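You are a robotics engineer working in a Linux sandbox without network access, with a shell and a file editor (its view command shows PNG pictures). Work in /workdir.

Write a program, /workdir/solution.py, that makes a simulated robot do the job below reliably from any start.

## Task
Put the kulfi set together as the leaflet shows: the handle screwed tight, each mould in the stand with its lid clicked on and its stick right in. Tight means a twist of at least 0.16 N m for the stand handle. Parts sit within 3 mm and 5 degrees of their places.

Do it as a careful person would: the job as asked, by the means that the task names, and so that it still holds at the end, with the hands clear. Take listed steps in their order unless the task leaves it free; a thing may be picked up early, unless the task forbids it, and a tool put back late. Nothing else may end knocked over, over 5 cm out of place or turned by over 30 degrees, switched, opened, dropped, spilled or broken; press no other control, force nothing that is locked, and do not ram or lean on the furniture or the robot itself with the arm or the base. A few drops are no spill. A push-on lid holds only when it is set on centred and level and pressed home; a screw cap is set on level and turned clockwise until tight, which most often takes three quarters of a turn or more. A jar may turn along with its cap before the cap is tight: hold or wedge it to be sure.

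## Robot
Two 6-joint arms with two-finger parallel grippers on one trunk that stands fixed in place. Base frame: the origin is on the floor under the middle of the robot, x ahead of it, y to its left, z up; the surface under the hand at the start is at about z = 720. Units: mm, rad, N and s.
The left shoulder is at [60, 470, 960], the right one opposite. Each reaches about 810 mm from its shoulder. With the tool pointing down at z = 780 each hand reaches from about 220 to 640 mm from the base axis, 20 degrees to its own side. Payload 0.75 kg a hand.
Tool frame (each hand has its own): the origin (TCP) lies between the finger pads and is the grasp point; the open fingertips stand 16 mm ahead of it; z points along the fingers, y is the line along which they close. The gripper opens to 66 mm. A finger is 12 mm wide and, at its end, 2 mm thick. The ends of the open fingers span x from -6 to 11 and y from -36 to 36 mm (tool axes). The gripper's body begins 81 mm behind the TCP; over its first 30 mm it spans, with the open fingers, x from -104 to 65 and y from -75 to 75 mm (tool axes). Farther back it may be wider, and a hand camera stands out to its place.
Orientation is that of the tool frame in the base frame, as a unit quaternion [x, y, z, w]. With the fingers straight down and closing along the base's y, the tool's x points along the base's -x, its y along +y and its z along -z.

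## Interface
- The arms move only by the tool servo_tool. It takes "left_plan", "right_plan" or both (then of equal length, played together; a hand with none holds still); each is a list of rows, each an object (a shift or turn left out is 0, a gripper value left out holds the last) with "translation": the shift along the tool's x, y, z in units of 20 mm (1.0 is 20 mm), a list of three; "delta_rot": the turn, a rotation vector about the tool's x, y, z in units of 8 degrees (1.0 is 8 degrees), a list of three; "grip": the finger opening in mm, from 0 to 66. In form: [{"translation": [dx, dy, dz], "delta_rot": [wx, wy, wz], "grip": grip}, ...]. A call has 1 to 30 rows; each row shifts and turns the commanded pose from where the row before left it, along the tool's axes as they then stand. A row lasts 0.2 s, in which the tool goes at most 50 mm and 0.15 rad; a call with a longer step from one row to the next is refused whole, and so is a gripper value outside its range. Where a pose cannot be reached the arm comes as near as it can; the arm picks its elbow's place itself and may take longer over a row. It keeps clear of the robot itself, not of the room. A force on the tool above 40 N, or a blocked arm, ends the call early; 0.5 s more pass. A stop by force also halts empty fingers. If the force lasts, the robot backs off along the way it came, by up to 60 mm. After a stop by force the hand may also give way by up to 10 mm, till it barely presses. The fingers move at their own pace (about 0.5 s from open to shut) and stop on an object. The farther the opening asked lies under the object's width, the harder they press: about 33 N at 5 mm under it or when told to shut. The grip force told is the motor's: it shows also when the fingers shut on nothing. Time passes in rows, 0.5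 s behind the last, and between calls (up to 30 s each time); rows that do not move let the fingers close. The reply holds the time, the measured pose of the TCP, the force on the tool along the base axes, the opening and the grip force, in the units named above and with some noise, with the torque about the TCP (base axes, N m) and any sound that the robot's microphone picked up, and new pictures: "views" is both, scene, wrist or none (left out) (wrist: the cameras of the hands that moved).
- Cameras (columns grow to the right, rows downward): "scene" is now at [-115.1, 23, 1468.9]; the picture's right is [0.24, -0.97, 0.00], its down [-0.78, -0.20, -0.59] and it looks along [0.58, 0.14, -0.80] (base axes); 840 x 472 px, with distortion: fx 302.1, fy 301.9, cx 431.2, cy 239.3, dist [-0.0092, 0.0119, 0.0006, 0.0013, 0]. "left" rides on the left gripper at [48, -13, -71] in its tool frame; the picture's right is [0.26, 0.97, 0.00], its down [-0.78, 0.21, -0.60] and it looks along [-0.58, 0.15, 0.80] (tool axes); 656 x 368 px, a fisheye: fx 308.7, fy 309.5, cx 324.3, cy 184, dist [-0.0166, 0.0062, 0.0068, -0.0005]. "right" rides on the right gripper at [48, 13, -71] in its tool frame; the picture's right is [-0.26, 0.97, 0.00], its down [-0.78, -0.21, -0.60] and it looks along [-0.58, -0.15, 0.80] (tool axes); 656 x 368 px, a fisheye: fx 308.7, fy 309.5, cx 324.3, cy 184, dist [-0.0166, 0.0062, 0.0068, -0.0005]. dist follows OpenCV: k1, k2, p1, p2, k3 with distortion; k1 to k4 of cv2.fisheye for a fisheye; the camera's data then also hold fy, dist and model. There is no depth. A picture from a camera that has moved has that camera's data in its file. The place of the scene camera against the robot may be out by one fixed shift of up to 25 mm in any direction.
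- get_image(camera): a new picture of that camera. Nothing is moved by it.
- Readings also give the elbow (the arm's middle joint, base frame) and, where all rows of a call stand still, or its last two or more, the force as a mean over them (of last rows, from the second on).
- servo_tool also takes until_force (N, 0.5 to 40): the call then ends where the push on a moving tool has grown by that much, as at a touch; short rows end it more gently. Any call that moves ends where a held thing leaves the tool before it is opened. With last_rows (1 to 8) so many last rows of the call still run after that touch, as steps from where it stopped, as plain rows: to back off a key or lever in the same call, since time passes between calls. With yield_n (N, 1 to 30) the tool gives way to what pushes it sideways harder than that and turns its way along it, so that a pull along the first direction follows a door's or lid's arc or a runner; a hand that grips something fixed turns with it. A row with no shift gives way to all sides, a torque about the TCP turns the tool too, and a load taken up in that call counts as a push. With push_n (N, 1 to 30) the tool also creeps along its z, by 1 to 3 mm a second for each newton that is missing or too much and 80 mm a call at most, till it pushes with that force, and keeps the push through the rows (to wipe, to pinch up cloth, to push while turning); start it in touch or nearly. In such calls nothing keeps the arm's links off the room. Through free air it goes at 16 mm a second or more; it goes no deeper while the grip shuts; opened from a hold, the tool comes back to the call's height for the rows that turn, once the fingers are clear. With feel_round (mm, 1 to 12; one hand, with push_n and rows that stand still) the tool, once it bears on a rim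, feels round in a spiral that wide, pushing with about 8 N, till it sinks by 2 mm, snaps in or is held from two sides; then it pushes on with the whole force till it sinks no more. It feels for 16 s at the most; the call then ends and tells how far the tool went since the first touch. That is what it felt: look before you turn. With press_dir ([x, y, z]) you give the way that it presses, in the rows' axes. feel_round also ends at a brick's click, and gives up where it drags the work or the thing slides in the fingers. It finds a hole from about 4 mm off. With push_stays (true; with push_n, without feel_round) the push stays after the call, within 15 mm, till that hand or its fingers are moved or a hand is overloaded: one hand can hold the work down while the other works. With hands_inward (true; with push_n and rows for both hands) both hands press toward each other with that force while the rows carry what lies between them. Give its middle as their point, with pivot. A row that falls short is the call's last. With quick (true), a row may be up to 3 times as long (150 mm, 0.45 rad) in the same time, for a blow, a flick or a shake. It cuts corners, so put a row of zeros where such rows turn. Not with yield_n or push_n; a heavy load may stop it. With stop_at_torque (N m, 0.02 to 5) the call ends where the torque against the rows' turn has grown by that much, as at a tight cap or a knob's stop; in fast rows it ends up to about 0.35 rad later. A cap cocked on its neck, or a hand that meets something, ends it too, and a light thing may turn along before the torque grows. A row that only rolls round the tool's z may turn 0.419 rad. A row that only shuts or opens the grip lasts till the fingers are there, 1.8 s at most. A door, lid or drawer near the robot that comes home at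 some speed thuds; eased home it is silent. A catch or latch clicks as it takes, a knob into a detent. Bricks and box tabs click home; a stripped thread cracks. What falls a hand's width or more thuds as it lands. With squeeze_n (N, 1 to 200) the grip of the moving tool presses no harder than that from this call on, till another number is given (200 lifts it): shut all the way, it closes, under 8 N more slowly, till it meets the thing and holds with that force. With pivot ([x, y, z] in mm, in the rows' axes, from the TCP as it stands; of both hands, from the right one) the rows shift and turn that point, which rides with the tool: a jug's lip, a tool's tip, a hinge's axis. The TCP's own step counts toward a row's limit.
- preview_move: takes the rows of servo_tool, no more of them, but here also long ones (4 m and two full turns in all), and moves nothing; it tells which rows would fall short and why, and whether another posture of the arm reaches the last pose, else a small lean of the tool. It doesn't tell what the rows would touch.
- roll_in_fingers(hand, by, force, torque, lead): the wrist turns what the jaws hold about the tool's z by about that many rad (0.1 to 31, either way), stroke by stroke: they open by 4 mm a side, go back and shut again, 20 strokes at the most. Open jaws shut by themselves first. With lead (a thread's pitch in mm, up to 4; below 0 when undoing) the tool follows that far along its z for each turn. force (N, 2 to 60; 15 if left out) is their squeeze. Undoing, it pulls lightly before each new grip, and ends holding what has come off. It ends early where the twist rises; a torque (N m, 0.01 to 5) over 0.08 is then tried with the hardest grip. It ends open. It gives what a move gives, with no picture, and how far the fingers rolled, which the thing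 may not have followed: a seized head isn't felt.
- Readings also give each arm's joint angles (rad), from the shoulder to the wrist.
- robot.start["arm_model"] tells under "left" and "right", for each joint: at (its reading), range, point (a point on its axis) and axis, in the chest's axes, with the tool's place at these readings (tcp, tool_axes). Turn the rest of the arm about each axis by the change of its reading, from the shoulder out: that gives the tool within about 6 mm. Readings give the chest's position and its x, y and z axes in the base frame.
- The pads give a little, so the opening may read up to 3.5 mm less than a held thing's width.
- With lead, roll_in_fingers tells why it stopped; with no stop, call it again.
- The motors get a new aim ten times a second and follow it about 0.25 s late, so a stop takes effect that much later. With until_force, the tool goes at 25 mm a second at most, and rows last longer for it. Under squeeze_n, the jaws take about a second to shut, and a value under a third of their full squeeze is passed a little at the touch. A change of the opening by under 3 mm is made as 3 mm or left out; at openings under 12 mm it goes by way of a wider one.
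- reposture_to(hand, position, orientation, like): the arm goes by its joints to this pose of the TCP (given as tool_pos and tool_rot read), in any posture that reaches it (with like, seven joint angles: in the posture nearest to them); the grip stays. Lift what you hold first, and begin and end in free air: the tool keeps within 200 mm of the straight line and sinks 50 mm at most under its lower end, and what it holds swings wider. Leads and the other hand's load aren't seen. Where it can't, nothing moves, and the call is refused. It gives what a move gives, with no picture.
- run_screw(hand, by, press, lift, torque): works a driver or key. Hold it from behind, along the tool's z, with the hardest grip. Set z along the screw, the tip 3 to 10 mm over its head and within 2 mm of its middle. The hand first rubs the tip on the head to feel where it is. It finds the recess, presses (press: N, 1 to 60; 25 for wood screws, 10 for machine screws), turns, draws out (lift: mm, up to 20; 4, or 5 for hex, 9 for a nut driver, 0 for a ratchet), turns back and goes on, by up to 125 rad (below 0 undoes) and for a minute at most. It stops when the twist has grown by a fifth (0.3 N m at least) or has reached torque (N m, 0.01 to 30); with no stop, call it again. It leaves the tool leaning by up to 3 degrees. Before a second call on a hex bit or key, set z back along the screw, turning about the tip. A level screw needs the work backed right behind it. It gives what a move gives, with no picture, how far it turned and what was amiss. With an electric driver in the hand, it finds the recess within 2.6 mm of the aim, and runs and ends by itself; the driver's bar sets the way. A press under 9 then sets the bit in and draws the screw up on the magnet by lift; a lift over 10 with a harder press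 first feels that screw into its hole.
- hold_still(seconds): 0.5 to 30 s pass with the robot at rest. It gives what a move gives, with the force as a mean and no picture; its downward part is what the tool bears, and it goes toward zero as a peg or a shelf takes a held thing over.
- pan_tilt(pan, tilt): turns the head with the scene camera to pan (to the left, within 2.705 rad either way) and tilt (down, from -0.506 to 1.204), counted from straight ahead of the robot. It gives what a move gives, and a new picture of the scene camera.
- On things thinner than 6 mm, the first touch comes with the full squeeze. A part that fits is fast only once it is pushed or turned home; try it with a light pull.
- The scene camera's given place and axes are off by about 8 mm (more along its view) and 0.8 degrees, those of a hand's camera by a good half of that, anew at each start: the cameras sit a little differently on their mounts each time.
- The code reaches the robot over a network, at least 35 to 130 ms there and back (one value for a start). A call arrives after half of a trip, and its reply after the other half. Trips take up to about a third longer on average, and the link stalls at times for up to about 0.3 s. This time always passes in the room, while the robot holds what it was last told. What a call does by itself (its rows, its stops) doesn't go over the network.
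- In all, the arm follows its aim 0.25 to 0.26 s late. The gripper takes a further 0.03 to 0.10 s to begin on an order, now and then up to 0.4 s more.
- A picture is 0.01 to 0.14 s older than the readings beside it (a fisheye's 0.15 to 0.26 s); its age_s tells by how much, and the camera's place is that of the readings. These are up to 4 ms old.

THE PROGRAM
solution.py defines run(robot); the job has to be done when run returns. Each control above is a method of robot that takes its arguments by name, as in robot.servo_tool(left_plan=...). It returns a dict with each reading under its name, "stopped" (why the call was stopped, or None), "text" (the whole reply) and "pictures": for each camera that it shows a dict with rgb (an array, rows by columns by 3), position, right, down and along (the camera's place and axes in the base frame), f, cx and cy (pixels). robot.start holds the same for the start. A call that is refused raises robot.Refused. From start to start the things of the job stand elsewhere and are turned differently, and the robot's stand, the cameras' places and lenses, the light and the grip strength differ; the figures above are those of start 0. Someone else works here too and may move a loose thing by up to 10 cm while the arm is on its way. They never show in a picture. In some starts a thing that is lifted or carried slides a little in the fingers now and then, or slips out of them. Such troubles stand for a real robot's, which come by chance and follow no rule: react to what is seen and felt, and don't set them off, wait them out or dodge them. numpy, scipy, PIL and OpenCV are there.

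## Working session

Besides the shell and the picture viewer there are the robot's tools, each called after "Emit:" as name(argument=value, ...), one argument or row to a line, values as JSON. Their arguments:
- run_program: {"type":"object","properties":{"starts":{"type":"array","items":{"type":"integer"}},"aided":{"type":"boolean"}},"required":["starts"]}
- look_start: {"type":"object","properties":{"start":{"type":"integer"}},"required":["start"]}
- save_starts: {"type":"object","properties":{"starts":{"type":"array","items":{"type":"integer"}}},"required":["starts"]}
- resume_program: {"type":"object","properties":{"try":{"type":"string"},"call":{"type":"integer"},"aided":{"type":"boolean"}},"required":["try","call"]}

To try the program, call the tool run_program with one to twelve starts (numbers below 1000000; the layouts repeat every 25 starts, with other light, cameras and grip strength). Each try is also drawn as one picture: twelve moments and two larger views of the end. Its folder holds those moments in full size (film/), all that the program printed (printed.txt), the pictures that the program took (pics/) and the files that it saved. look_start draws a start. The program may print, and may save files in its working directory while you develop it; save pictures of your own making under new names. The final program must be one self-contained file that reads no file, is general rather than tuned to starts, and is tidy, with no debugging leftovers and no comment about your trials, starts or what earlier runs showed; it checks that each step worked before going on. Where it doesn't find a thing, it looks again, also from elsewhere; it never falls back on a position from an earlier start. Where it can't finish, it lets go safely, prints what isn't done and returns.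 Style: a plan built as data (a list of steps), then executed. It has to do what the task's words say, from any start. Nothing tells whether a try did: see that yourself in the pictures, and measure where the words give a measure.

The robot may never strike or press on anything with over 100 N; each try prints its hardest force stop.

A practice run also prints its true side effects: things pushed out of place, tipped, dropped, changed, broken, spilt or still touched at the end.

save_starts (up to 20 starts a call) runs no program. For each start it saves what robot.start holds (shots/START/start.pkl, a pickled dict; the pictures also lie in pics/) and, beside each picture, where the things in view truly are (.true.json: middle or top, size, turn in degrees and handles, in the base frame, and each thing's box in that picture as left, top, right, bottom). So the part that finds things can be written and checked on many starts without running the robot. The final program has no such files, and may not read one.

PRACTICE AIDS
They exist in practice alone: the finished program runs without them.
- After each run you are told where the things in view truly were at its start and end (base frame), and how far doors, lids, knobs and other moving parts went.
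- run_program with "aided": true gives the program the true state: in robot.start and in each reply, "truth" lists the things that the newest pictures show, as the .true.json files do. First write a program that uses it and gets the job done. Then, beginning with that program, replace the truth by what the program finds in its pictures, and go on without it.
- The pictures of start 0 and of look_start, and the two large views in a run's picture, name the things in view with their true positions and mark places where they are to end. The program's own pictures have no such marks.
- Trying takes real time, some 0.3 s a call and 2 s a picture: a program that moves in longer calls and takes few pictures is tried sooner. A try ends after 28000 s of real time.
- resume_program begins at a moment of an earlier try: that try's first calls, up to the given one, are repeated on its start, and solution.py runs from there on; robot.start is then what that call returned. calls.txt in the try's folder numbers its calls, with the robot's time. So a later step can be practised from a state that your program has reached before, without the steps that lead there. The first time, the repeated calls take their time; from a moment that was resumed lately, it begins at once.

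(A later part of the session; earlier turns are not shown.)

```bash
cd /workdir && cat src/job.py
```

```text
from carry import *  #dev
# ---------------------------------------------------------------- putting the set together

# Where a part goes in: the thing that takes it, the middle of the opening in that thing's axes, and how deep.
Joint = namedtuple("Joint", "base entry depth")

ON_STAND = (MOULD, LID, STICK)
HUB = len(SEATS)
PLACES = [*SEATS, 0 * UP]
LID_FOOT = SEAT_TOP + MOULD_HEIGHT - LID_OVERLAP
FOOT_HEIGHT = {HANDLE: HUB_TOP, MOULD: SEAT_TOP, LID: LID_FOOT, STICK: LID_FOOT + LID_HEIGHT - STICK_SHOULDER}
THREAD_LENGTH = 4.9
SCREW_REACH, SET_REACH = 555.0, 690.0
HALF_STROKE = 2.75
SNUG, TIGHT, WELL_TIGHT = 0.12, 0.18, 0.28


def likely_middle(misses):
    """Where an opening most likely is, from where it seems to be, after a part has missed it at these offsets."""
    spots = box(np.linspace(-4, 4, 33), np.linspace(-4, 4, 33), [0])
    odds = np.exp(-(spots ** 2).sum(1) / 3)
    for miss in misses:
        odds *= 1 - 0.8 * np.exp(-((spots - miss)[:, :2] ** 2).sum(1) / 5)
    return spots[np.argmax(odds)]


def righting_cost(way):
    """The cost of a way to pick up a part that is askew: the arm has to reach it when it is upright, too."""
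    upright = grasp_pose(way.thing.kind, pose(way.thing.at[:3, 3]), way.heading, way.lean)
    return way.cost + max(0.0, wrist_reach(way.arm.hand, upright) - EASY_REACH + 25)


def expect_in(thing, joint):
    thing.frame.reset(joint.base.frame, pose(joint.entry - joint.depth * UP), SET_IN)


class Job(Carrier):
    def __init__(self, robot):
        super().__init__(robot)
        self.stacks = [[] for _ in PLACES]
        self.clicked, self.misses = {}, []
        self.in_doubt, self.looked_over = True, False

    # ------------------------------------------------------------ what is done and what is open

    def has_fitted(self, kind, count):
        return kind.count - len(self.loose(kind)) >= count

    def loose(self, kind):
        return [t for t in self.inventory if t.kind is kind and not any(t in stack for stack in self.stacks)]

    def unfit(self, thing):
        """Count a part and those on it as not fitted any more, but a tight handle just as not tight."""
        for stack in self.stacks:
            if thing in stack and not (thing is self.handle and self.tight):
                del stack[stack.index(thing):]
        self.tight &= thing is not self.handle

    def lose(self, thing, reason):
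        self.unfit(thing)
        self.shaken = True
        return super().lose(thing, reason)

    def open_joints(self, kind):
        """The joints that a part of that kind can go into next, by the number of their place."""
        if kind is HANDLE:
            return {HUB: Joint(self.stand, STUD_TOP * UP, STUD_TOP - HUB_TOP - THREAD_LENGTH * (not self.tight))}
        return {number: Joint(self.stand, SEATS[number] + RING_TOP * UP, RING_TOP - SEAT_TOP) if kind is MOULD else
                Joint(stack[-1], MOULD_HEIGHT * UP, LID_OVERLAP) if kind is LID else
                Joint(stack[-1], LID_HEIGHT * UP, STICK_SHOULDER)
                for number, stack in enumerate(self.stacks[:HUB]) if len(stack) == ON_STAND.index(kind)}

    def check_seat(self, thing, number):
        T = inv(self.stand.at) @ thing.at
        height = FOOT_HEIGHT[thing.kind] + THREAD_LENGTH * (thing is self.handle and not self.tight)
        off = apply(T, thing.kind.height / 2 * UP) - PLACES[number] - (height + thing.kind.height / 2) * UP
        print("FITTED", thing.kind.name, number, off, T[:2, 2], "t", self.robot.t)  #dev
        if np.linalg.norm(off) > 2.8 or T[2, 2] < np.cos(0.08):
            self.unfit(thing)
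            raise Trouble("the %s does not sit in its place" % thing.kind.name)

    # ------------------------------------------------------------ choosing what goes where

    def best_put(self, arm, thing, lean):
        """The least effort to fit a part that is held with that lean, with the heading and the place's number."""
        best = (np.inf, None, None)
        for number, joint in self.open_joints(thing.kind).items():
            space = self.space(without=[thing] + [joint.base] * (joint.base is not self.stand))
            home = pose(apply(joint.base.at, joint.entry) - joint.depth * UP)
            cost, heading = self.best_heading(arm, space, thing.kind, home, lean, joint.depth + 22)
            best = min(best, (cost, heading, number), key=first)
        return best

    def get_at(self, things):
        """The ways to pick up one of these things; where there is none, it or the stand is moved for the next time."""
        if ways := self.ways_to_pick(things):
            return ways
        kind, spot = things[0].kind, things[0].at[:3, 3]
        if not any(lies(thing.at) and self.lay_handy(thing) for thing in things):
            place_cost = self.place_cost(nearest(self.arms, spot), kind)
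            room = min(np.linalg.norm(self.stand.at[:3, 3] - spot) + 70, 280)
            self.bring_stand(lambda T: place_cost(T) + max(0.0, room - np.linalg.norm(T[:3, 3] - spot)) / 8)
        raise Trouble("no hand could get at a %s" % kind.name)

    def choose(self, kind):
        """The easiest way to pick up a part of that kind so that it can be fitted; the stand is moved if need be."""
        if askew := [thing for thing in self.loose(kind) if thing.rides_on(self.stand.frame)]:
            return min(self.get_at(askew), key=righting_cost)
        for moves_left in (2, 1, 0):
            picks, puts = self.get_at(self.loose(kind)), {}
            for way in picks:
                if (way.arm, way.lean) not in puts:
                    put_cost = self.best_put(way.arm, way.thing, way.lean)[0]
                    puts[way.arm, way.lean] = way._replace(cost=way.cost + put_cost)
            best = min(puts.values(), key=first)
            print("CHOOSE", kind.name, best.arm.hand, "lean %.0f pick %.1f all %.1f" % (np.degrees(best.lean), picks[0].cost, best.cost))  #dev
            if best.cost < (picks[0].cost + EASY if moves_left == 2 else np.inf):
                return best
            if moves_left:
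                self.bring_stand(self.place_cost(picks[0].arm, kind))
        if kind is STICK:
            raise Trouble("no hand can bring a stick to its place")
        return picks[0]

    def place_cost(self, arm, kind):
        """How awkward the open places are for an arm, as a function of the stand's pose."""
        seats = np.array([SEATS[number] for number in self.open_joints(MOULD if kind is HANDLE else kind)])

        def cost(T):
            outward, to_shoulder = (seats @ T[:3, :3].T)[:, :2], (SHOULDER[arm.hand] - apply(T, seats))[:, :2]
            distance = np.linalg.norm(to_shoulder, axis=1)
            facing = (outward * to_shoulder).sum(1) / (RING_SPACING * distance)
            each = np.maximum(np.abs(distance - 440) - 70, 0) / 40 + 4 * np.maximum(-0.3 - facing, 0)
            return each.min() + np.minimum(each, 4).mean() + 5 * (kind is HANDLE and self.beyond_reach(arm, T))
        return cost

    def beyond_reach(self, setter, T):
        """By how much the stand at T is too far for that arm to set the handle on, or for any arm to turn it."""
        return max(0.0, min(span(arm, T[:3, 3]) for arm in self.arms) - SCREW_REACH, span(setter, T[:3, 3]) - SET_REACH)

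    # ------------------------------------------------------------ fitting a part

    def fit(self, kind):
        """Bring one more part of that kind into its joint; a mould that has fallen over is only stood up."""
        if not self.holder():
            way = self.choose(kind)
            if self.shaken:
                self.look_over()
            fallen = lies(way.thing.at)
            self.take(way)
            if fallen and kind is MOULD:
                return self.put_down(way.arm)
        arm = self.holder()
        thing, lean = arm.held, held_lean(arm.held)
        if thing in self.clicked:
            return self.insert(arm, self.clicked[thing], arm.at[:3, :3])
        _, heading, number = self.best_put(arm, thing, lean)
        if number is None or thing.kind not in (kind, STICK):
            if thing.kind is kind is STICK:
                self.bring_stand(self.place_cost(arm, kind))
            else:
                self.put_down(arm)
            raise Trouble("the %s could not be fitted the way it was held" % thing.kind.name)
        self.insert(arm, number, hand_axes(heading, lean))

    def insert(self, arm, number, axes):
        """Put the held part into the joint at that place, with the tool at these axes and the other hand watching.

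        A lid that has clicked has been lifted with its mould, which is still in its ring, to set that upright.
        """
        thing, kind, watcher = arm.held, arm.held.kind, self.other(arm)
        joint, aside = self.open_joints(kind)[number], likely_middle(self.misses)

        def foot(height):
            return apply(joint.base.at, joint.entry) + aside + height * UP

        def held_at(height):
            return upright_pose(thing.frame.T, foot(height), axes)

        if thing in self.clicked:
            joint.base.frame.reset(self.stand.frame, pose(SEATS[number] + SEAT_TOP * UP), FIXED)
        else:
            self.go_to_work(arm, [held_at(22), held_at(-joint.depth)])
            self.check_hold(arm)
        self.watch(watcher, foot(3), [backed(held_at(-joint.depth), 60), held_at(-joint.depth), held_at(8)], [thing])
        self.see(watcher, thing)
        if self.misses and joint.base is not self.stand and thing not in self.clicked:
            self.look(watcher, joint.base)
            self.check_seat(joint.base, number)
        arm.move(held_at(11), step=5.0)
        arm.creep(thing.frame.T[:3, 3], foot(5))
        self.check_hold(arm)
        self.see(watcher, thing)
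        try:
            self.heard = ""
            self.lower(arm, foot, joint.depth - 3 * (kind is STICK))
            if kind is LID and thing not in self.clicked:
                self.click(arm, foot(0), axes)
                self.clicked[thing] = number
        except Trouble:
            arm.move(shifted(arm.at, (foot(20) - thing.at[:3, 3]) * UP), step=8.0)
            raise
        finally:
            for part in [self.stand] + self.stacks[number]:
                self.doubt(part, 0.4)
        expect_in(thing, joint)
        let_go(arm)
        self.confirm(thing, arm, watcher)
        self.check_seat(thing, number)
        self.stacks[number].append(thing)
        self.looked_over = False

    def see(self, arm, thing):
        """Make sure of where a part is against the stand; a mould needs no more than the camera of its own hand."""
        stand_seen, seen = self.look(arm, self.stand, thing)
        if stand_seen is False or not (seen or thing.kind is MOULD):
            self.confirm(thing if stand_seen and thing.rides_on(self.stand.frame) else self.stand, arm)
            raise Trouble("the %s is not to be seen at the stand" % thing.kind.name)

    def lower(self, arm, foot, depth):
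        """Let the held part down into its joint, but not where it is held up."""
        thing = arm.held
        arm.settle(thing.frame.T[:3, 3], foot(2.5), 0.8, 1.5, 4)
        landed = None
        for height in [h for h in (-1.5, -4, -8, -14, -23, -36, -52) if h > 2 - depth] + [-depth]:
            arm.creep(thing.frame.T[:3, 3], foot(height), free=False)
            off = thing.at[:3, 3] - foot(height)
            landed = off + likely_middle(self.misses) if landed is None else landed
            print("    lower", height, thing.at[:3, 3] - foot(0), arm.force)  #dev
            if off[2] > (3.2 if height > -5 else 6.0):
                self.misses.append(landed)
                raise Trouble("the %s does not go in" % thing.kind.name)

    def click(self, arm, middle, axes):
        """Press the held lid down, harder and harder, until it snaps."""
        lid, trim = arm.held, 0 * UP
        for force in range(5, 34, 4):
            off = (middle - lid.at[:3, 3]) * (1, 1, 0)
            trim = np.clip(trim + 0.5 * off, -3, 3)
            stopped = arm.press(upright_pose(lid.frame.T, lid.at[:3, 3] + off + trim, axes), LID.pad, force)
            print("    press", force, lid.at[:3, 3] - middle, lid.at[:2, 2] * 57.3, arm.force)  #dev
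            if stopped or "snap" in self.heard or lid.at[2, 3] < middle[2] - 2 * LID_OVERLAP:
                break
        arm.press(upright_pose(lid.frame.T, np.r_[middle[:2], lid.at[2, 3]], axes), LID.pad, 0)
        if "snap" not in self.heard:
            raise Trouble("the lid does not click")

    # ------------------------------------------------------------ the handle

    def set_handle_on(self):
        setter = self.holder() or self.get_at([self.handle])[0].arm
        if self.beyond_reach(setter, self.stand.at) > 10 and not self.handle.rides_on(self.stand.frame):
            if setter.held:
                self.put_down(setter)
            self.bring_stand(self.place_cost(setter, HANDLE))
        self.fit(HANDLE)

    def screw(self):
        """Turn the handle stroke by stroke, pressing the stand down, until the twist stops a slow stroke."""
        stand, handle = self.stand, self.handle
        arm = nearest(self.free_arms, stand.at[:3, 3])
        if span(arm, stand.at[:3, 3]) > SCREW_REACH + 20:
            self.bring_stand(lambda T: max(span(arm, T[:3, 3]), SCREW_REACH - 10))

        def on_knob(roll=-HALF_STROKE):
            upright = pose(apply(handle.at, HANDLE.grip_height * UP) - HANDLE.grip_height * UP)
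            return grasp_pose(HANDLE, upright, bearing(arm.hand, stand.at[:3, 3]) - roll, 0.0)

        def stroke(angle, pace, push, twist):
            arm.move(on_knob())
            arm.settle(HANDLE.pad, apply(handle.at, HANDLE.grip_height * UP), 0.9, 2.5, 3)
            self.shut_on(arm, handle)
            arm.press(on_knob(), HANDLE.pad, push)
            stopped = arm.roll(angle, pace, stop_at_torque=twist)
            self.state(arm, "rolled %s %.2f %.2f" % (bool(stopped), twist, arm.joints[5] + HALF_STROKE))  #dev
            arm.press(arm.at, HANDLE.pad, 0)
            arm.grip(HANDLE.grip_width + FINGER_ROOM)
            arm.roll(-HALF_STROKE - arm.joints[5])
            stand.frame.loosen(SLID * (2, 2, 1, 1, 1, 5))
            handle.frame.reset(stand.frame, pose(handle.frame.T[2, 3] * UP), (0.2, 0.2, 1.0, 0.005, 0.005, 1e-4))
            self.see(self.other(arm), handle)
            print("  foot", handle.frame.T[:3, 3], self.true(handle), self.true(stand))  #dev
            return "torque" in str(stopped)

        sweep = [on_knob(roll) for roll in np.linspace(-HALF_STROKE, HALF_STROKE, 7)]
        self.go_to_work(arm, [backed(on_knob(), 45)] + sweep, HANDLE.grip_width + FINGER_ROOM)
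        self.watch(self.other(arm), apply(stand.at, 80 * UP), sweep, [handle, stand])
        self.see(self.other(arm), handle)
        print("  foot", handle.frame.T[:3, 3], self.true(handle), self.true(stand))  #dev
        wanted = WELL_TIGHT
        for _ in range(10):
            if stroke(2 * HALF_STROKE, 0.3, 8, SNUG):
                self.tight = stroke(0.56, 0.02, 14, wanted) and handle.frame.T[2, 3] < HUB_TOP + 1.5
                wanted = max(TIGHT, wanted - 0.05)
            if self.tight:
                return arm.move(backed(on_knob(), 45))
        raise Trouble("the handle does not get tight")

    # ------------------------------------------------------------ checking and recovering

    def take_stock(self):
        """Free the hands that hold nothing, and find all things whose places are not known."""
        for arm in self.arms:
            if arm.held and arm.width < EMPTY:
                print(self.lose(arm.held, "has slipped out of the fingers"))
            if arm.held:
                self.find_in_fingers(arm)
            elif arm.shut:
                let_go(arm)
        for thing in self.missing:
            self.find_on_stand(thing, 45.0)
        self.survey()
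        for thing in self.missing:
            if not self.find_on_stand(thing, np.inf):
                raise Trouble("a %s cannot be found" % thing.kind.name)
        self.clicked = {lid: number for lid, number in self.clicked.items() if lid.frame.parent is not self.world.table}
        self.in_doubt = False

    def find_on_stand(self, thing, within):
        """Look for a part in the joints that it may have dropped into, that near to where it was lost."""
        if not self.stand.found or thing.lost_at is None:
            return False
        for number, joint in self.open_joints(thing.kind).items():
            if np.linalg.norm((apply(joint.base.at, joint.entry) - thing.lost_at)[:2]) < within:
                expect_in(thing, joint)
                if self.verify(thing):
                    if thing.kind is not LID or thing in self.clicked:
                        self.stacks[number].append(thing)
                    return True
        return False

    def look_over(self):
        """See the parts on the stand anew, but for moulds under lids, and check that each sits in its place."""
        parts = [(t, number) for number, stack in enumerate(self.stacks) for t in stack
                 if t.kind is not MOULD or number not in self.clicked.values()]
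        self.just_seen.clear()
        for thing, _ in parts:
            self.doubt(thing, 0.6)
        for thing, number in parts:
            if not (thing in self.just_seen or self.inspect(thing) or thing.kind is MOULD):
                raise self.lose(thing, "is not where it was left")
            self.check_seat(thing, number)
        self.shaken, self.looked_over = False, True

    def note_trouble(self):
        self.try_elsewhere()
        self.in_doubt = True

    def forget_troubles(self):
        self.spent_sights.clear()
        self.misses.clear()

    def give_up(self):
        """Set down what is held, and take the hands away."""
        for arm in self.arms:
            with suppress(Trouble, self.robot.Refused):
                if arm.held and arm.held not in self.clicked:
                    self.put_down(arm)
                elif arm.shut:
                    let_go(arm)
        with suppress(Trouble, self.robot.Refused):
            self.park_both()


# ---------------------------------------------------------------- the plan

Step = namedtuple("Step", "goal do is_done attempts")


def make_plan(job):
    goals = {MOULD: "put mould %d in the stand", LID: "click lid %d on", STICK: "put stick %d in"}
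    fittings = [Step(goal % count, partial(job.fit, kind), partial(job.has_fitted, kind, count), 10)
                for kind, goal in goals.items() for count in range(1, kind.count + 1)]
    return [Step("find all the parts", job.take_stock, lambda: not job.in_doubt, 4),
            Step("set the handle on the stand", job.set_handle_on, partial(job.has_fitted, HANDLE, 1), 10),
            Step("screw the handle tight", job.screw, lambda: job.tight, 6),
            *fittings,
            Step("look the set over", job.look_over, lambda: job.looked_over, 4),
            Step("take the hands clear", job.park_both, job.parked, 3)]


def run(robot):
    """Always do the first step of the plan that is not done, so that what has come undone is done again."""
    robot = Counted(robot)  #dev
    job = Job(robot)
    job = dev_job(job)  #dev
    plan, failures = make_plan(job), Counter()
    while undone := [step for step in plan if not step.is_done()]:
        step = undone[0]
        checkpoint(job, "s%02d" % plan.index(step))  #dev
        if failures[step.goal] == step.attempts:
            job.give_up()
            print("Not done:", "; ".join(step.goal for step in plan if not step.is_done()))
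            return
        if step.goal not in failures:
            job.forget_troubles()
        try:
            step.do()
        except (Trouble, robot.Refused, np.linalg.LinAlgError) as trouble:
            print("TROUBLE", job.robot.n, "t", job.robot.t, end=" ")  #dev
            print("%s: %s" % (step.goal, trouble))
            job.note_trouble()
        failures[step.goal] += not step.is_done()
    print("The kulfi set is put together.")
```

```bash
cd /workdir && cat src/eyes.py src/parts.py src/shapes.py
```

```text
from room import *  #dev
# ---------------------------------------------------------------- keeping track with the hand cameras

# Doubt about a pose, in its parent's axes: three shifts and three turns.
SLID = np.array([1.0, 1.0, 0.01, 1e-4, 1e-4, 0.03])
IN_FINGERS = np.array([1.0, 0.3, 1.0, 0.012, 0.03, 0.012])
LOOSE = np.array([1.0, 1.0, 1.0, 0.015, 0.015, 1e-4])
SET_IN = np.array([0.6, 0.6, 2.0, 0.01, 0.01, 1e-4])


class Bench:
    """The arms, the things before them and what has been heard."""

    def __init__(self, robot):
        self.robot, self.world, self.heard = robot, World(), ""
        self.inventory = [Thing(self.world, kind) for kind in KINDS for _ in range(kind.count)]
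        self.stand, self.handle = self.inventory[:2]
        self.arms = [Arm(robot, self.world, hand, self.read) for hand in HANDS]
        self.finger_views, self.just_seen = dict.fromkeys(HANDS, 0), set()
        for arm in self.arms:
            arm.stay()

    def read(self, reply):
        for arm in self.arms:
            arm.read(reply)
        self.heard += str(reply.get("heard") or "")
        self.dev_read(reply)  #dev

    def other(self, arm):
        return self.arms[1 - self.arms.index(arm)]

    def holder(self):
        return next((arm for arm in self.arms if arm.held), None)

    @property
    def free_arms(self):
        return [arm for arm in self.arms if not arm.held]

    @property
    def missing(self):
        return [thing for thing in self.inventory if not thing.found]

    @property
    def things(self):
        """The things whose places are known."""
        return [t for t in self.inventory if t.found and (self.stand.found or not t.rides_on(self.stand.frame))]

    def space(self, arm=None, without=(), balls=()):
        """The things that stay where they are and, given an arm, the other arm; over all that may be anywhere."""
        riding = [t for t in self.things if arm and t.rides_on(arm.tool)]
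        balls = [*balls] + [arm_cloud(a.hand, a.joints, a.width) for a in self.arms if arm and a is not arm]
        unsure = [max(apply(t.at, t.kind.cloud)[:, 2].max(), TABLE_Z + t.kind.height) + 25 for t in self.inventory
                  if t.kind.support and not (t.seen and t in self.things)]
        return Space([t for t in self.things if t not in without and t not in riding], balls, max([TABLE_Z] + unsure))

    def blockers(self, camera, thing):
        back = inv(camera)
        hands = [(shape, back @ arm.at, 1.0) for arm in self.arms for shape in (finger_solids(round(arm.width)), BODY)
                 if shape is not BODY or np.linalg.norm(arm.camera.at[:3, 3] - camera[:3, 3]) > 1]
        others = [(t.kind.shape, back @ t.at, 0.3) for t in self.things if t is not thing]
        return hands + [(PLATFORM, back, 0.0)] + others

    def recognise(self, picture, camera, thing, extra=0.0):
        """Take in where a picture shows a thing: True, False if it is not there, None if it cannot tell."""
        T, J, cov = self.world.expect(camera, thing.frame)
        tries, fewest_edges = (8, 120) if thing.kind is STAND else (4, 22)
        fit = locate(picture, thing.kind.shape, T, cov, self.blockers(camera.at, thing), tries)
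        if not fit or fit.count < fewest_edges:
            return None
        found = camera.at @ fit.T
        twin = any(np.linalg.norm(found[:3, 3] - t.at[:3, 3]) < 2 * thing.kind.radius
                   for t in self.things if t.kind is thing.kind and t is not thing)
        odd_view = thing.seen and (lies(thing.at) or abs(thing.frame.T[2, 2]) < 0.5)
        needed = thing.kind.support * (0.73 if odd_view else 1.0) + extra
        good = bool(fit.support - fit.luck > needed and fit.surprise < 30 and not twin)
        self.dev_fit(picture, thing, fit, good, T, cov, camera)  #dev
        if good:
            thing.seen = True
            self.just_seen.add(thing)
            self.world.learn(J, cov, difference(fit.T, T), fit.information)
        return good

    def search(self, picture, camera, thing):
        """Like recognise, with more and more doubt about the place while the thing is not found."""
        seen = self.recognise(picture, camera, thing)
        for scale in (3, 10):
            if seen is False:
                cov = self.world.cov.copy()
                self.doubt(thing, scale)
                seen = bool(self.recognise(picture, camera, thing, 0.04))
                if not seen:
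                    self.world.cov = cov
        return seen

    def doubt(self, thing, scale=1.0):
        held = isinstance(thing.frame.parent, Tool)
        may_lean = {STICK: not lies(thing.at), LID: thing.lost_at is not None and scale > 5}.get(thing.kind)
        flat = thing.frame.parent is self.world.table and not may_lean
        thing.frame.loosen(scale * (IN_FINGERS if held else SLID if flat else LOOSE), thing.kind.grip_height)

    def look(self, arm, *wanted):
        """Take a picture with a hand camera; tells for each wanted thing whether it was seen."""
        picture = Picture(self.robot.get_image(camera=arm.hand)["pictures"][arm.hand])
        self.dev_picture(picture, arm)  #dev
        if self.finger_views[arm.hand] < 4 and arm.width > 60:
            self.finger_views[arm.hand] += 1
            T, J, cov = self.world.expect(arm.camera, arm.tool)
            fit = locate(picture, finger_edges(arm.width), T, cov, [])
            if fit and fit.support > 0.6:
                self.world.learn(J, cov, difference(fit.T, T), fit.information)
        seen = {}
        for thing in sorted(self.things, key=lambda t: (t.kind is not STAND, t not in wanted)):
            if thing in wanted:
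                seen[thing] = self.search(picture, arm.camera, thing)
            elif thing.kind.support and np.linalg.norm(thing.at[:3, 3] - arm.camera.at[:3, 3]) < 400:
                self.recognise(picture, arm.camera, thing, 0.03)
        self.dev_looked(arm, wanted)  #dev
        return [seen.get(thing) for thing in wanted]
from shapes import *  #dev
MOULD_HEIGHT, LID_HEIGHT, STICK_HEIGHT, HANDLE_HEIGHT = 89.6, 22.1, 114.0, 128.4
LID_DECK, LID_OVERLAP, STICK_SHOULDER = 14.2, 10.7, 75.0
LEAFLET_SLOPE = 0.65


def mould_shape():
    s = Shape()
    s.cone(12.5, 0, 21.85, MOULD_HEIGHT, ANY, count=10)
    s.circle(21.85, MOULD_HEIGHT, DARKER)
    s.circle(20.3, MOULD_HEIGHT, LIGHTER)
    s.circle(12.5, 0, count=16)
    return s


def lid_shape():
    s = Shape()
    s.lathe([(25.45, 0), (24.75, LID_DECK)], LESS_ORANGE)
    s.circle(24.75, LID_DECK, count=36)
    s.cone(8.6, LID_DECK, 8.6, LID_HEIGHT)
    s.circle(8.6, LID_DECK, count=20)
    s.circle(8.6, LID_HEIGHT, count=20)
    s.circle(4.7, LID_HEIGHT, MORE_ORANGE, count=16)
    return s


def stick_shape():
    s = Shape()
    s.lathe([(1.7, 0), (2.8, 3.5)], LESS_GREEN)
    s.cone(2.8, 3.5, 2.94, STICK_SHOULDER, LESS_GREEN, count=18)
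    s.lathe([(6.36, STICK_SHOULDER), (6.5, 110.3), (4.9, STICK_HEIGHT)], LESS_GREEN)
    return s


def handle_shape():
    s = Shape()
    s.lathe([(12.9, 0), (12.9, 3.2), (9.0, 16)], ANY)
    s.cone(9.0, 16, 5.0, 21.5)
    s.circle(9.0, 16, DARKER, count=24)
    s.circle(5.0, 21.5, LIGHTER, count=12)
    s.cone(5.0, 21.5, 4.9, 108, ANY, count=14)
    s.lathe([(9.4, 108.1), (13.6, 111.2), (13.6, 124.5), (11, HANDLE_HEIGHT)], LIGHTER)
    return s


def block_shape():
    """The block that the sticks stand in, long along its x."""
    s = Shape()
    s.hull(box((-100, 100), (-30, 30), (0, 40)))
    for y in (-30, -10, 10, 30):
        s.line((-105, y, 40), (105, y, 40))
    return s


def leaflet_shape():
    """The leaflet, with the middle of its lower edge at the origin, leaning back along its x."""
    s = Shape()
    for z in np.linspace(0, 270, 14):
        s.line((LEAFLET_SLOPE * z, -240, z), (LEAFLET_SLOPE * z, 240, z))
    return s
from fit import *  #dev
# ---------------------------------------------------------------- the things and the hand, in mm

PLATE, PLATE_TOP = 73.2, 6.1
RING_SPACING, RING_RADIUS, RING_TOP = 60.0, 23.7, 53.8
SEAT_TOP, HUB_TOP, STUD_TOP = 8.0, 53.6, 68.0
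SEATS = [RING_SPACING * np.array([np.cos(a), np.sin(a), 0]) for a in np.radians([45, 135, 225, 315])]


def stand_shape():
    s = Shape()
    corners = [unit(seat) * PLATE * np.sqrt(2) for seat in SEATS]
    for i, seat in enumerate(SEATS):
        a, b, at = corners[i], corners[i - 1], seat[:2]
        s.line(a + PLATE_TOP * UP, b + PLATE_TOP * UP, count=36)
        for r, z in ((RING_RADIUS, RING_TOP), (RING_RADIUS, 48.3), (19.5, RING_TOP), (18.15, 48.3)):
            s.circle(r, z, at=at, count=40)
        s.cone(RING_RADIUS, 48.3, RING_RADIUS, RING_TOP, at=at, bore=19.5)
        s.circle(16.0, 9.0, at=at, count=20)
        s.circle(13.0, 9.0, at=at, count=20)
        s.cone(16.0, PLATE_TOP, 16.0, 9.0, at=at, bore=13.0)
        out = unit(seat)
        sides = [k * 3.85 * np.cross(UP, out) + z * UP for k in (1, -1) for z in (49.6, 52.0)]
        for side in sides:
            s.line(12 * out + side, 36 * out + side, count=5)
        s.hull([r * out + side for r in (0, 37) for side in sides])
    s.hull(corners + [c + PLATE_TOP * UP for c in corners])
    s.cone(11.0, PLATE_TOP, 11.0, HUB_TOP, ANY, count=8)
    s.circle(11.0, HUB_TOP, count=20)
    s.cone(3.0, HUB_TOP, 3.0, STUD_TOP, ANY, count=4)
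    s.circle(3.0, STUD_TOP, count=12)
    return s


def finger_points(points, width, side):
    return (np.array(points, float) + (0, width / 2, 0)) * (1, side, 1)


def finger_edges(width):
    """The ridges of both fingers that a hand camera sees against the room, in tool axes."""
    s = Shape()
    for side in (1, -1):
        far_tip, far, tip, outer_tip, outer, *_ = corners = finger_points(
            [(-3.5, 0.2, 17), (-25.3, 6.2, -45), (6.6, 0.2, 17), (6.6, 1.9, 17), (16.8, 23.2, -33),
             (16.3, 3.3, -33), (-25.3, 25, -45)], width, side)
        s.line(far_tip, far, LIGHTER, (-1, -side, 0), 24)
        s.line(outer_tip, outer, LIGHTER, (1, side, 1), 24)
        s.line(far_tip, tip, LIGHTER, (0, -side, 1), 8)
        s.line(tip, outer_tip, LIGHTER, (0, 0, 1), 2)
        s.hull(corners)
    return s


@lru_cache(maxsize=None)
def finger_solids(width):
    s = Shape()
    for side in (1, -1):
        s.hull(finger_points([(-3.5, 0, 17), (6.6, 0, 17), (-3.5, 2, 17), (6.6, 2, 17), (-25, 6, -45),
                              (-25, 28, -45), (18, 25, -38), (17, 3.5, -38)], width, side))
        s.hull(finger_points([(x, y, z) for x, z, out in ((18, -37, 25), (25, -44, 27), (27, -55, 29), (20, -80, 42),
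                                                          (-28, -80, 42), (-22, -37, 25)) for y in (4, out)],
                             width, side))
    return s


GRIPPER_BOXES = (((-32, 32), (-75, 75), (-140, -81)), ((-106, -30), (-27, 27), (-150, -81)),
                 ((30, 68), (-35, 35), (-110, -60)), ((-35, 35), (-40, 40), (-235, -140)))


def box(xs, ys, zs):
    return np.array([(x, y, z) for x in xs for y in ys for z in zs], float)


def gripper_body():
    s = Shape()
    for spans in GRIPPER_BOXES:
        s.hull(box(*spans))
    return s
```

```bash
cd /workdir && cat src/moves.py src/carry.py
```

```text
from eyes import *  #dev
# ---------------------------------------------------------------- choosing poses, picking up and setting down

LEANS = np.radians([-12, 0, 12, 24, 35, 45, 53, 60, 66, 72, 81, 90])
TURNS = np.radians([0, -15, 15, -30, 30, -45, 45, -60, 60, -80, 80, -100, 100, -125, 125, -150, 150])
LYING_LEANS = np.radians([*range(-135, -30, 15), *range(45, 150, 15)])
FINGER_ROOM, EMPTY = 20.0, 3.5
PARKED = {hand: pose((320, y, 1020), DOWN) for hand, y in zip(HANDS, (550, -550))}


def bearing(hand, point):
    return azimuth(point - SHOULDER[hand])


def span(arm, point):
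    return np.linalg.norm((point - SHOULDER[arm.hand])[:2])


def nearest(arms, point):
    return min(arms, key=lambda arm: span(arm, point))


def grasp_pose(kind, T, heading, lean):
    """The tool pose that holds a thing of that kind at T; heading and lean count as if it were tipped upright."""
    R, point = align(UP, T[:3, 2]) @ hand_axes(heading, lean), apply(T, kind.grip_height * UP)
    pad = np.maximum(kind.pad, (TABLE_Z + 20.5 - point[2]) * UP) if lies(T) else kind.pad
    return pose(point - R @ pad, R)


def backed(T, distance):
    """A tool pose drawn back and up; a flat one also gets steeper, which keeps the wrist bent."""
    steeper = np.cross(UP, T[:3, 2]) * max(0.0, T[2, 2] + 0.7) / 60
    return nudge(T, distance * np.r_[unit(0.5 * UP - T[:3, 2]), steeper])


def upright_pose(held, foot, axes):
    """The tool pose, turned least from axes, at which a thing held at that pose stands upright on foot."""
    R = align(axes @ held[:3, 2], UP) @ axes
    return pose(foot - R @ held[:3, 3], R)


def held_lean(thing):
    """The lean at which the tool holds a thing upright."""
    return np.arctan2(-thing.frame.T[0, 2], -thing.frame.T[2, 2])


def effort(hand, T, gap):
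    """How much speaks against working at a tool pose with that clearance."""
    if gap < 4:
        return np.inf
    q = solve(hand, T)
    return (max(0.0, 16 - gap) ** 2 / 40 + max(0.0, wrist_reach(hand, T) - 540) / 40 + max(0.0, 0.5 - q[4]) * 4
            + 2 * (q[3] * np.sin(q[4])) ** 2 + 0.2 * q[3] ** 2 + 0.1 * q[5] ** 2)


def view_pose(arm, point, heading, lean, distance):
    R, mount = hand_axes(heading, lean), arm.camera.T
    return pose(point - R @ (mount[:3, 3] + distance * unit(mount[:3, 2] - 0.12 * mount[:3, 1])), R)


def take_along(arm, thing):
    """Let a thing ride in the shut fingers, which have centred it between them."""
    held = inv(arm.at) @ thing.at
    axis = unit(held[:3, 2] * (1, 0, 1))
    middle = apply(held, thing.kind.grip_height * UP) * (1, 0, 1)
    centred = pose(middle - thing.kind.grip_height * axis, align(held[:3, 2], axis) @ held[:3, :3])
    thing.frame.reset(arm.tool, centred, IN_FINGERS, thing.kind.grip_height)
    arm.held = thing


def let_go(arm):
    arm.held = None
    arm.grip(arm.width + FINGER_ROOM + 1)
    arm.move(backed(arm.at, 60))


class Hands(Bench):
    def __init__(self, robot):
        super().__init__(robot)
        self.sight, self.spent_sights = -UP, []

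    def try_elsewhere(self):
        """Shun the side from which a hand has last come or looked."""
        self.spent_sights.append(self.sight)

    def reluctance(self, arm, T):
        return 3.0 * sum((T @ arm.camera.T)[:3, 2] @ sight > 0.94 for sight in self.spent_sights)

    def travel(self, arm, target, width=None):
        """Go to a tool pose by a free way, and set empty fingers to that width there."""
        goal, self.sight = inverse(arm.hand, target), (target @ arm.camera.T)[:3, 2]
        if goal is None:
            raise NoWay("a place is out of the %s arm's reach" % arm.hand)
        if np.abs(target - arm.at).max() > 0.01:
            load = arm.held and (arm.held.kind, arm.held.frame.T)
            corners = route(self.space(arm), arm, arm.joints, goal, arm.width, load)
            pace = 35.0 if load else 55.0
            arm.track([q for a, b in zip(corners, corners[1:]) for q in [*joint_steps(a, b, pace), b]])
        if width is not None and not arm.held and abs(width - arm.width) > 3:
            arm.grip(width)

    def park(self, arm):
        self.travel(arm, PARKED[arm.hand])

    def parked(self):
        return all(np.linalg.norm((arm.at - PARKED[arm.hand])[:3, 3]) < 45 for arm in self.arms)

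    def park_both(self):
        with suppress(NoWay):
            self.park(self.arms[1])
        for arm in self.arms:
            self.park(arm)

    def go_to_work(self, arm, poses, width=None):
        """Travel to the first of some tool poses; the other arm is parked if it is in the way of any."""
        other = self.other(arm)
        space = Space([], [arm_cloud(other.hand, other.joints, other.width)])
        if min(space.clearance(arm, solve(arm.hand, T), OPEN) for T in poses) > 0:
            with suppress(NoWay):
                return self.travel(arm, poses[0], width)
        try:
            self.park(other)
            self.travel(arm, poses[0], width)
        except NoWay:
            self.park_both()
            self.travel(arm, poses[0], width)

    def watch(self, arm, point, busy=(), besides=()):
        """Bring an arm's camera to where it sees a point well, clear of the other arm's busy poses."""
        worker = self.other(arm)
        space = self.space(arm, balls=[arm_cloud(worker.hand, solve(worker.hand, T), OPEN) for T in busy])
        marks = np.vstack([point + 20 * spokes(8), point + np.outer((0, 5, 10, 20), UP)])
        solids = [(PLATFORM, pose(25 * UP))] + [(t.kind.shape, t.at) for t in self.things if t not in besides]
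        solids += [(shape, busy[-1] if busy else worker.at) for shape in (BODY, finger_solids(30))]
        choices = []
        for T in [arm.at] + [view_pose(arm, point, bearing(arm.hand, point) + turn, lean, distance)
                             for turn in TURNS[[0, 3, 4, 7, 8, 9, 10]] for lean in (-0.15, 0.1, 0.35, 0.6)
                             for distance in (180, 230, 290, 360, 440)]:
            eye, along = (T @ arm.camera.T)[:3, [3, 2]].T
            sight, distance = unit(point - eye), np.linalg.norm(point - eye)
            cost = effort(arm.hand, T, space.least(arm, [T], OPEN) - 12)
            if np.isfinite(cost) and sight @ along > 0.95 and distance < 450:
                blockers = [(shape, shifted(at, -eye), 0.0) for shape, at in solids + [(finger_solids(OPEN), T)]]
                hidden = hidden_by(blockers, marks - eye).mean()
                head_on = 1 - (sight @ busy[-1][:3, 1]) ** 2 if busy else 0.0
                choices.append((0.3 * cost + 6 * hidden + distance / 120 + 1.2 * head_on ** 2 + self.reluctance(arm, T)
                                + 0.4 * (np.abs(T - arm.at).max() > 0.01), T))
        for _, T in sorted(choices, key=first)[:12]:
            with suppress(NoWay):
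                return self.travel(arm, T, OPEN)
        raise NoWay("the %s camera finds no place to look from" % arm.hand)

    def inspect(self, thing, arm=None, places=2):
        """Go and look at a thing, from that many places if need be; tells whether it is there."""
        point = apply(thing.at, 0.6 * thing.kind.height * UP)
        arm = arm or nearest(self.free_arms, point)
        try:
            self.watch(arm, point, besides=[thing])
        except NoWay:
            self.park_both()
            self.watch(arm, point, besides=[thing])
        seen = bool(self.look(arm, thing)[0])
        if not seen and places > 1:
            self.try_elsewhere()
            seen = self.inspect(thing, arm, places - 1)
            self.spent_sights.pop()
        return seen

    def confirm(self, thing, *arms):
        """See a thing from where these hand cameras are, or else from elsewhere."""
        if not any([self.look(arm, thing)[0] for arm in arms]) and not self.inspect(thing):
            raise self.lose(thing, "is not where it was left")
        print("  ", self.true(thing))  #dev

    def lose(self, thing, reason):
        """Forget where a thing is; returns the trouble to raise."""
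        thing.found = thing.seen = self.stand.seen = False
        thing.lost_at = thing.at[:3, 3]
        thing.frame.reset(self.world.table, pose(R=thing.at[:3, :3] if thing is self.stand else np.eye(3)), FIXED)
        for arm in self.arms:
            arm.held = None if arm.held is thing else arm.held
        return Trouble("the %s %s" % (thing.kind.name, reason))

    def best_heading(self, arm, space, kind, T, lean, rise):
        """The least effort, and its heading, to hold a thing at T and to come and go there."""
        best = (np.inf, 0.0)
        for heading in (azimuth(T[:3, 2] * np.copysign(1, lean)) if lies(T) else bearing(arm.hand, T[:3, 3])) + TURNS:
            grasp = grasp_pose(kind, T, heading, lean)
            if wrist_reach(arm.hand, grasp) < EASY_REACH and effort(arm.hand, grasp, np.inf) < best[0]:
                poses = [grasp, backed(grasp, 30), backed(grasp, 70), shifted(grasp, rise * UP)]
                gap = space.least(arm, poses, kind.grip_width + FINGER_ROOM)
                best = min(best, (effort(arm.hand, grasp, gap) + self.reluctance(arm, grasp) / 2, heading))
        return best

    def pick(self, arm, thing, heading, lean, later=()):
        """Go to a thing, looking at it on the way, and shut the fingers on it."""
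        kind = thing.kind

        def grasp():
            return grasp_pose(kind, thing.at, heading, lean)

        self.go_to_work(arm, [backed(grasp(), 70), grasp(), *later], min(OPEN, kind.grip_width + FINGER_ROOM))
        for distance in (28, 0):
            if not self.look(arm, thing)[0]:
                raise self.lose(thing, "is not where it was")
            arm.move(backed(grasp(), distance + 3 * (kind.pad is PAD_END or lies(thing.at))))
        self.look(arm, thing)
        arm.settle(kind.pad, apply(grasp(), kind.pad), 1.0, 1.2, 3)
        self.shut_on(arm, thing)

    def shut_on(self, arm, thing):
        arm.grip(0)
        if abs(arm.width - thing.kind.grip_width + 1.5) > 3.5:
            raise self.lose(thing, "did not come between the fingers")

    def find_in_fingers(self, arm):
        """See how the held thing sits in the fingers; tells whether that is still much as it was."""
        thing, before = arm.held, arm.held.frame.T
        if arm.width < EMPTY:
            raise self.lose(thing, "is no longer in the fingers")
        pivot = pose(apply(before, thing.kind.grip_height * UP))
        self.doubt(thing, 0.5)
        for swing in (0.0, 0.5, -0.5, 1.0, -1.0, 1.5, -1.5):
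            thing.frame.T = pivot @ pose(R=rot_y(swing)) @ inv(pivot) @ before
            if self.look(arm, thing)[0]:
                return thing.frame.T[:3, 2] @ before[:3, 2] > 0.96
        thing.frame.T = before
        return False

    def check_hold(self, arm):
        if not self.find_in_fingers(arm):
            raise Trouble("the %s has swung in the fingers" % arm.held.kind.name)
from survey import *  #dev
# ---------------------------------------------------------------- moving things about the table

Way = namedtuple("Way", "cost arm thing lean heading")

EASY, HANDY_LEAN = 1.2, np.radians(66)
STAND_WEIGHT, CARRY_REACH = 5.0, 535.0
HANGING = np.array([1.5, 1.5, 4.0, 0.025, 0.025, 0.15])


def lean_cost(lean):
    return 1.5 * (lean - 0.15) ** 2 + 2 * max(0.0, -lean)


def carry_poses(way, change, count=9):
    """Tool poses along a shift and turn of the thing that is held that way."""
    return [grasp_pose(way.thing.kind, shifted(way.thing.at, d[:3]), way.heading + d[5], way.lean)
            for d in np.linspace(0, change, count)]


class Carrier(Survey):
    def __init__(self, robot):
        super().__init__(robot)
        self.tight = self.shaken = False

    def rise(self, thing):
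        """How far a thing has to be lifted to come free."""
        if thing.rides_on(self.stand.frame):
            return {MOULD: 55.0, STICK: 85.0}.get(thing.kind, 25.0)
        return 52.0 if thing.kind is STICK else 25.0

    def ways_to_pick(self, things, leans=LEANS):
        """The ways to pick up any one of these things, the easiest first."""
        ways = [Way(cost + lean_cost(lean) * (not lies(thing.at)), arm, thing, lean, heading)
                for thing in things for space in [self.space(without=[thing])]
                for arm in self.free_arms for lean in leans
                for cost, heading in [self.best_heading(arm, space, thing.kind, thing.at, lean, self.rise(thing))]
                if np.isfinite(cost)]
        return sorted(ways, key=first)

    def take(self, way):
        self.pick(way.arm, way.thing, way.heading, way.lean)
        rise = self.rise(way.thing) * (way.thing.at[:3, 2] if way.thing.rides_on(self.stand.frame) else UP)
        take_along(way.arm, way.thing)
        way.arm.move(shifted(way.arm.at, rise))
        self.find_in_fingers(way.arm)

    def spots_around(self, arm):
        spots = [np.r_[SHOULDER[arm.hand][:2], self.world.table.at[2, 3]] + r * spoke
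                 for r in range(330, 680, 30) for spoke in spokes(72)]
        return [spot for spot in spots if self.on_table(spot, 60.0)]

    def put_down(self, arm, path=()):
        """Stand the held thing on a free spot of the table, away from a path of the stand."""
        thing, kind, lean = arm.held, arm.held.kind, held_lean(arm.held)
        space = self.space(without=[thing])
        taken = np.vstack([space.balls[:-1, :2]] + [apply(T, STAND.cloud[::8])[:, :2] for T in path])
        near = [(max(0.0, 80 - room) / 20 + np.linalg.norm(spot - thing.at[:3, 3]) / 200, spot)
                for spot in self.spots_around(arm)
                for room in [np.linalg.norm(taken - spot[:2], axis=1).min()] if room > kind.radius + 20]
        least, heading, foot = np.inf, None, None
        for base, spot in sorted(near, key=first):
            if base < least:
                cost, turn = self.best_heading(arm, space, kind, pose(spot), lean, 25.0)
                least, heading, foot = min((least, heading, foot), (base + cost / 2, turn, spot), key=first)
        if foot is None:
            raise Trouble("there is no room on the table for the %s" % kind.name)

        def held_at(height):
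            return upright_pose(thing.frame.T, foot + height * UP, hand_axes(heading, lean))

        self.go_to_work(arm, [held_at(20), held_at(0)])
        self.find_in_fingers(arm)
        arm.move(held_at(7), step=5.0)
        arm.creep(thing.frame.T[:3, 3], foot - 0.5 * UP, free=False)
        thing.frame.reset(self.world.table, pose(thing.at[:3, 3] * (1, 1, 0)), 3 * SLID)
        let_go(arm)
        self.confirm(thing, arm)

    def handy_place(self, way, kind):
        """A free pose to lay a thing at that is held that way, where it can be taken so as to stand it up; or None."""
        arm, thing = way.arm, way.thing
        hold = inv(thing.at) @ grasp_pose(thing.kind, thing.at, way.heading, way.lean)
        rest = shifted(thing.at, -np.r_[apply(thing.at, kind.grip_height * UP)[:2], self.world.table.at[2, 3]])
        space, width = self.space(without=[thing]), thing.kind.grip_width + FINGER_ROOM
        taken = KDTree(space.balls[:, :2])

        def grasps(T):
            return [T @ hold, grasp_pose(kind, T, azimuth(T[:3, 2]), HANDY_LEAN)]

        def cost(T):
            shift = np.linalg.norm((T - thing.at)[:3, 3])
            return shift / 200 + sum(effort(arm.hand, grasp, np.inf) for grasp in grasps(T))

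        def is_free(T):
            return (taken.query(apply(T, kind.cloud[::9])[:, :2])[0].min() > 40 and self.on_table(T[:3, 3], 60.0)
                    and space.least(arm, [backed(grasp, by) for grasp in grasps(T) for by in (0, 70)], width) > 4)

        places = [pose(spot, rot_z(azimuth(turn))) @ rest for spot in self.spots_around(arm) for turn in spokes(12)]
        return next(filter(is_free, sorted(places, key=cost)), None)

    def lay_handy(self, thing):
        """Move a thing that has fallen over to a handy place; tells whether there was a way to do that."""
        kind = thing.kind
        with thing.handled_lying():
            for way in self.ways_to_pick([thing], LYING_LEANS)[:3]:
                if (place := self.handy_place(way, kind)) is not None:
                    print("STAND lay", way.arm.hand, round(np.degrees(way.lean)), place[:3, 3], place[:3, 2])  #dev
                    former = thing.at
                    self.take(way)
                    try:
                        self.lay_down(way.arm, place)
                    except NoWay:
                        self.lay_down(way.arm, former)
                    self.confirm(thing, way.arm)
                    return True
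        return False

    def lay_down(self, arm, place):
        thing, point = arm.held, arm.held.kind.grip_height * UP
        self.go_to_work(arm, [shifted(place, height * UP) @ inv(thing.frame.T) for height in (25, 0)])
        self.find_in_fingers(arm)
        arm.move(shifted(place, 7 * UP) @ inv(thing.frame.T), step=5.0)
        arm.creep(apply(thing.frame.T, point), apply(place, point), free=False)
        thing.frame.reset(self.world.table, inv(self.world.table.at) @ place, 3 * SLID)
        let_go(arm)

    def stand_moves(self, cost):
        """Shifts and turns of the stand, the best first, each with how high to carry it and what is in the way."""
        here, choices = self.stand.at, []
        others = [t for t in self.things if not t.rides_on(self.stand.frame) and t.frame.parent is self.world.table]
        clouds = [apply(t.at, t.kind.cloud)[::3] for t in others]
        points, owner = np.vstack(clouds), np.repeat(np.arange(len(others)), [len(c) for c in clouds])
        shifts = [0 * UP] + [r * spoke for r in (25, 50, 80, 110, 145, 180, 220, 260, 310) for spoke in spokes(24)]
        changes = [np.r_[shift, 0, 0, turn] for shift in shifts if self.on_table(here[:3, 3] + shift, 95.0)
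                   for turn in np.radians(np.arange(-180, 181, 15))]
        rated = [(cost(nudge(here, d)) + np.linalg.norm(d[:3]) / 250 + 0.15 * abs(d[5]), d) for d in changes]
        for base, change in sorted(rated, key=first):
            if sum(choice[0] < base for choice in choices) > 40:
                break
            poses = between(here, nudge(here, change), 30.0, 0.3)
            gaps = np.array([np.abs(apply(inv(T), points)[:, :2]).max(1) - PLATE for T in poses])
            swept = {others[k] for k in owner[gaps.min(0) < 7]}
            blocking = {others[k] for k in owner[gaps[-1] < 14]} | {t for t in swept if t.kind is not LID}
            if all(t.kind in (MOULD, LID, HANDLE) for t in blocking):
                lift = 40.0 if swept - blocking else 15.0
                choices.append((base + 2.5 * len(blocking) + lift / 30, change, lift, blocking))
        return [choice[1:] for choice in sorted(choices, key=first)]

    def bring_stand(self, cost):
        """Carry the stand to where the cost is least, after clearing its path."""
        can_be_cleared = lru_cache(lambda thing: bool(self.ways_to_pick([thing])))
        for change, lift, blocking in self.stand_moves(cost):
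            if np.linalg.norm(change[:3]) < 30 and abs(change[5]) < 0.3:
                return
            if all(map(can_be_cleared, blocking)) and self.way_to_carry(change, lift, blocking):
                print("STAND", self.stand.at[:2, 3], change[[0, 1, 5]], lift, [t.kind.name for t in blocking])  #dev
                while ways := self.ways_to_pick(blocking):
                    self.take(ways[0])
                    self.put_down(ways[0].arm, [nudge(self.stand.at, d) for d in np.linspace(0, change, 9)])
                    blocking.remove(ways[0].thing)
                if blocking:
                    raise Trouble("the path of the stand cannot be cleared")
                return self.carry_stand(change, lift)

    def way_to_carry(self, change, lift, without=()):
        """The easiest way to hold the stand, by its handle or else its stud, all through a move; or None."""
        grip = self.handle if self.handle.rides_on(self.stand.frame) else self.stand
        width, ways = grip.kind.grip_width + FINGER_ROOM, []
        space = self.space(without=[grip, *without])
        rest = self.space(without=[t for t in self.things if t.rides_on(self.stand.frame)] + [*without])
        for arm in self.free_arms:
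            for lean in LEANS[1:9]:
                for heading in bearing(arm.hand, grip.at[:3, 3]) + TURNS:
                    way = Way(lean_cost(lean), arm, grip, lean, heading)
                    ends = carry_poses(way, change, 2)
                    reach = max(wrist_reach(arm.hand, T) for T in ends)
                    if reach < EASY_REACH:
                        strain = max(0.0, reach - CARRY_REACH) / 8 + sum(effort(arm.hand, T, 20) for T in ends)
                        ways.append(way._replace(cost=way.cost + strain))
        for way in sorted(ways, key=first)[:25]:
            poses = carry_poses(way, change)
            moving = [shifted(T, lift * UP) for T in poses] + [poses[-1], backed(poses[-1], 60)]
            if (space.least(way.arm, [poses[0], backed(poses[0], 30), backed(poses[0], 70)], width) > 4
                    and rest.least(way.arm, moving, width) > 8
                    and np.abs(np.diff([solve(way.arm.hand, T) for T in poses], axis=0)).max() < 1):
                return way
        return None

    def carry_stand(self, change, lift):
        """Move the stand in short legs and see after each that it has followed: a quarter turn would not show."""
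        way = self.way_to_carry(change, lift)
        if not way:
            raise Trouble("no hand can get at the stand")
        arm = way.arm
        print("STAND way lean %.0f reach" % np.degrees(way.lean), [round(wrist_reach(arm.hand, T)) for T in carry_poses(way, change, 2)])  #dev
        self.pick(arm, way.thing, way.heading, way.lean, carry_poses(way, change))
        start, trim, self.shaken = self.stand.at, arm.trim, True
        taken = hold = inv(start) @ arm.at
        try:
            arm.trim = trim + arm.give(STAND_WEIGHT * UP)
            arm.settle(0 * UP, arm.at[:3, 3] + lift * UP, 4.0, 2.5, 3)
            lifted = hold = self.see_hold(arm, hold)
            for d in np.linspace(0, change, 2 + int(abs(change[5]) / 0.55))[1:]:
                arm.move(shifted(nudge(start, d), lift * UP) @ taken)
                hold = self.see_hold(arm, hold)
                if abs(azimuth((hold @ inv(lifted))[:3, 0])) > 0.15:
                    self.tight = False
                    raise Trouble("the stand does not turn with the hand")
        finally:
            arm.trim = trim
            self.set_stand_down(arm, hold)

    def see_hold(self, arm, hold):
        """The pose of the hand in the axes of the stand that it holds, seen anew; it has been hold."""
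        self.stand.frame.reset(self.world.table, inv(self.world.table.at) @ arm.at @ inv(hold), HANGING, hold[2, 3])
        if arm.width < EMPTY or self.look(arm, self.stand)[0] is False:
            raise Trouble("the stand is no longer in the fingers")
        self.state(arm, "hanging z %.1f tilt %s lag %.3f" % (self.stand.frame.T[2, 3], (self.stand.at[:2, 2] * 171).round(1), azimuth((inv(self.stand.at) @ arm.at @ inv(hold))[:3, 0])))  #dev
        return inv(self.stand.at) @ arm.at

    def set_stand_down(self, arm, hold):
        """Lower the stand until it is seen to stand flat: let go on an edge, it would jolt the moulds."""
        def flat():
            T = arm.at @ inv(hold)
            return pose(np.r_[T[:2, 3], self.world.table.at[2, 3]], rot_z(azimuth(T[:3, 0])))

        with suppress(Trouble):
            if arm.width > EMPTY:
                arm.move(flat() @ hold, step=3.0, free=False)
            for _ in range(4):
                hold = self.see_hold(arm, hold)
                miss = (flat() @ hold - arm.at)[:3, 3]
                print("    level", miss)  #dev
                if np.hypot(miss[0], miss[1]) < 2.0 and miss[2] > -1.2:
                    break
                arm.creep(0 * UP, arm.at[:3, 3] + miss - 0.5 * UP, free=False)
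        self.stand.frame.reset(self.world.table, inv(self.world.table.at) @ flat(), 3 * SLID)
        self.state(arm, "down"); knob = apply(arm.at @ inv(hold), hold[2, 3] * UP); self.dev_release(arm)  #dev
        let_go(arm)
        self.confirm(self.stand, arm)
        print("    released", knob - apply(self.stand.at, hold[2, 3] * UP))  #dev
```

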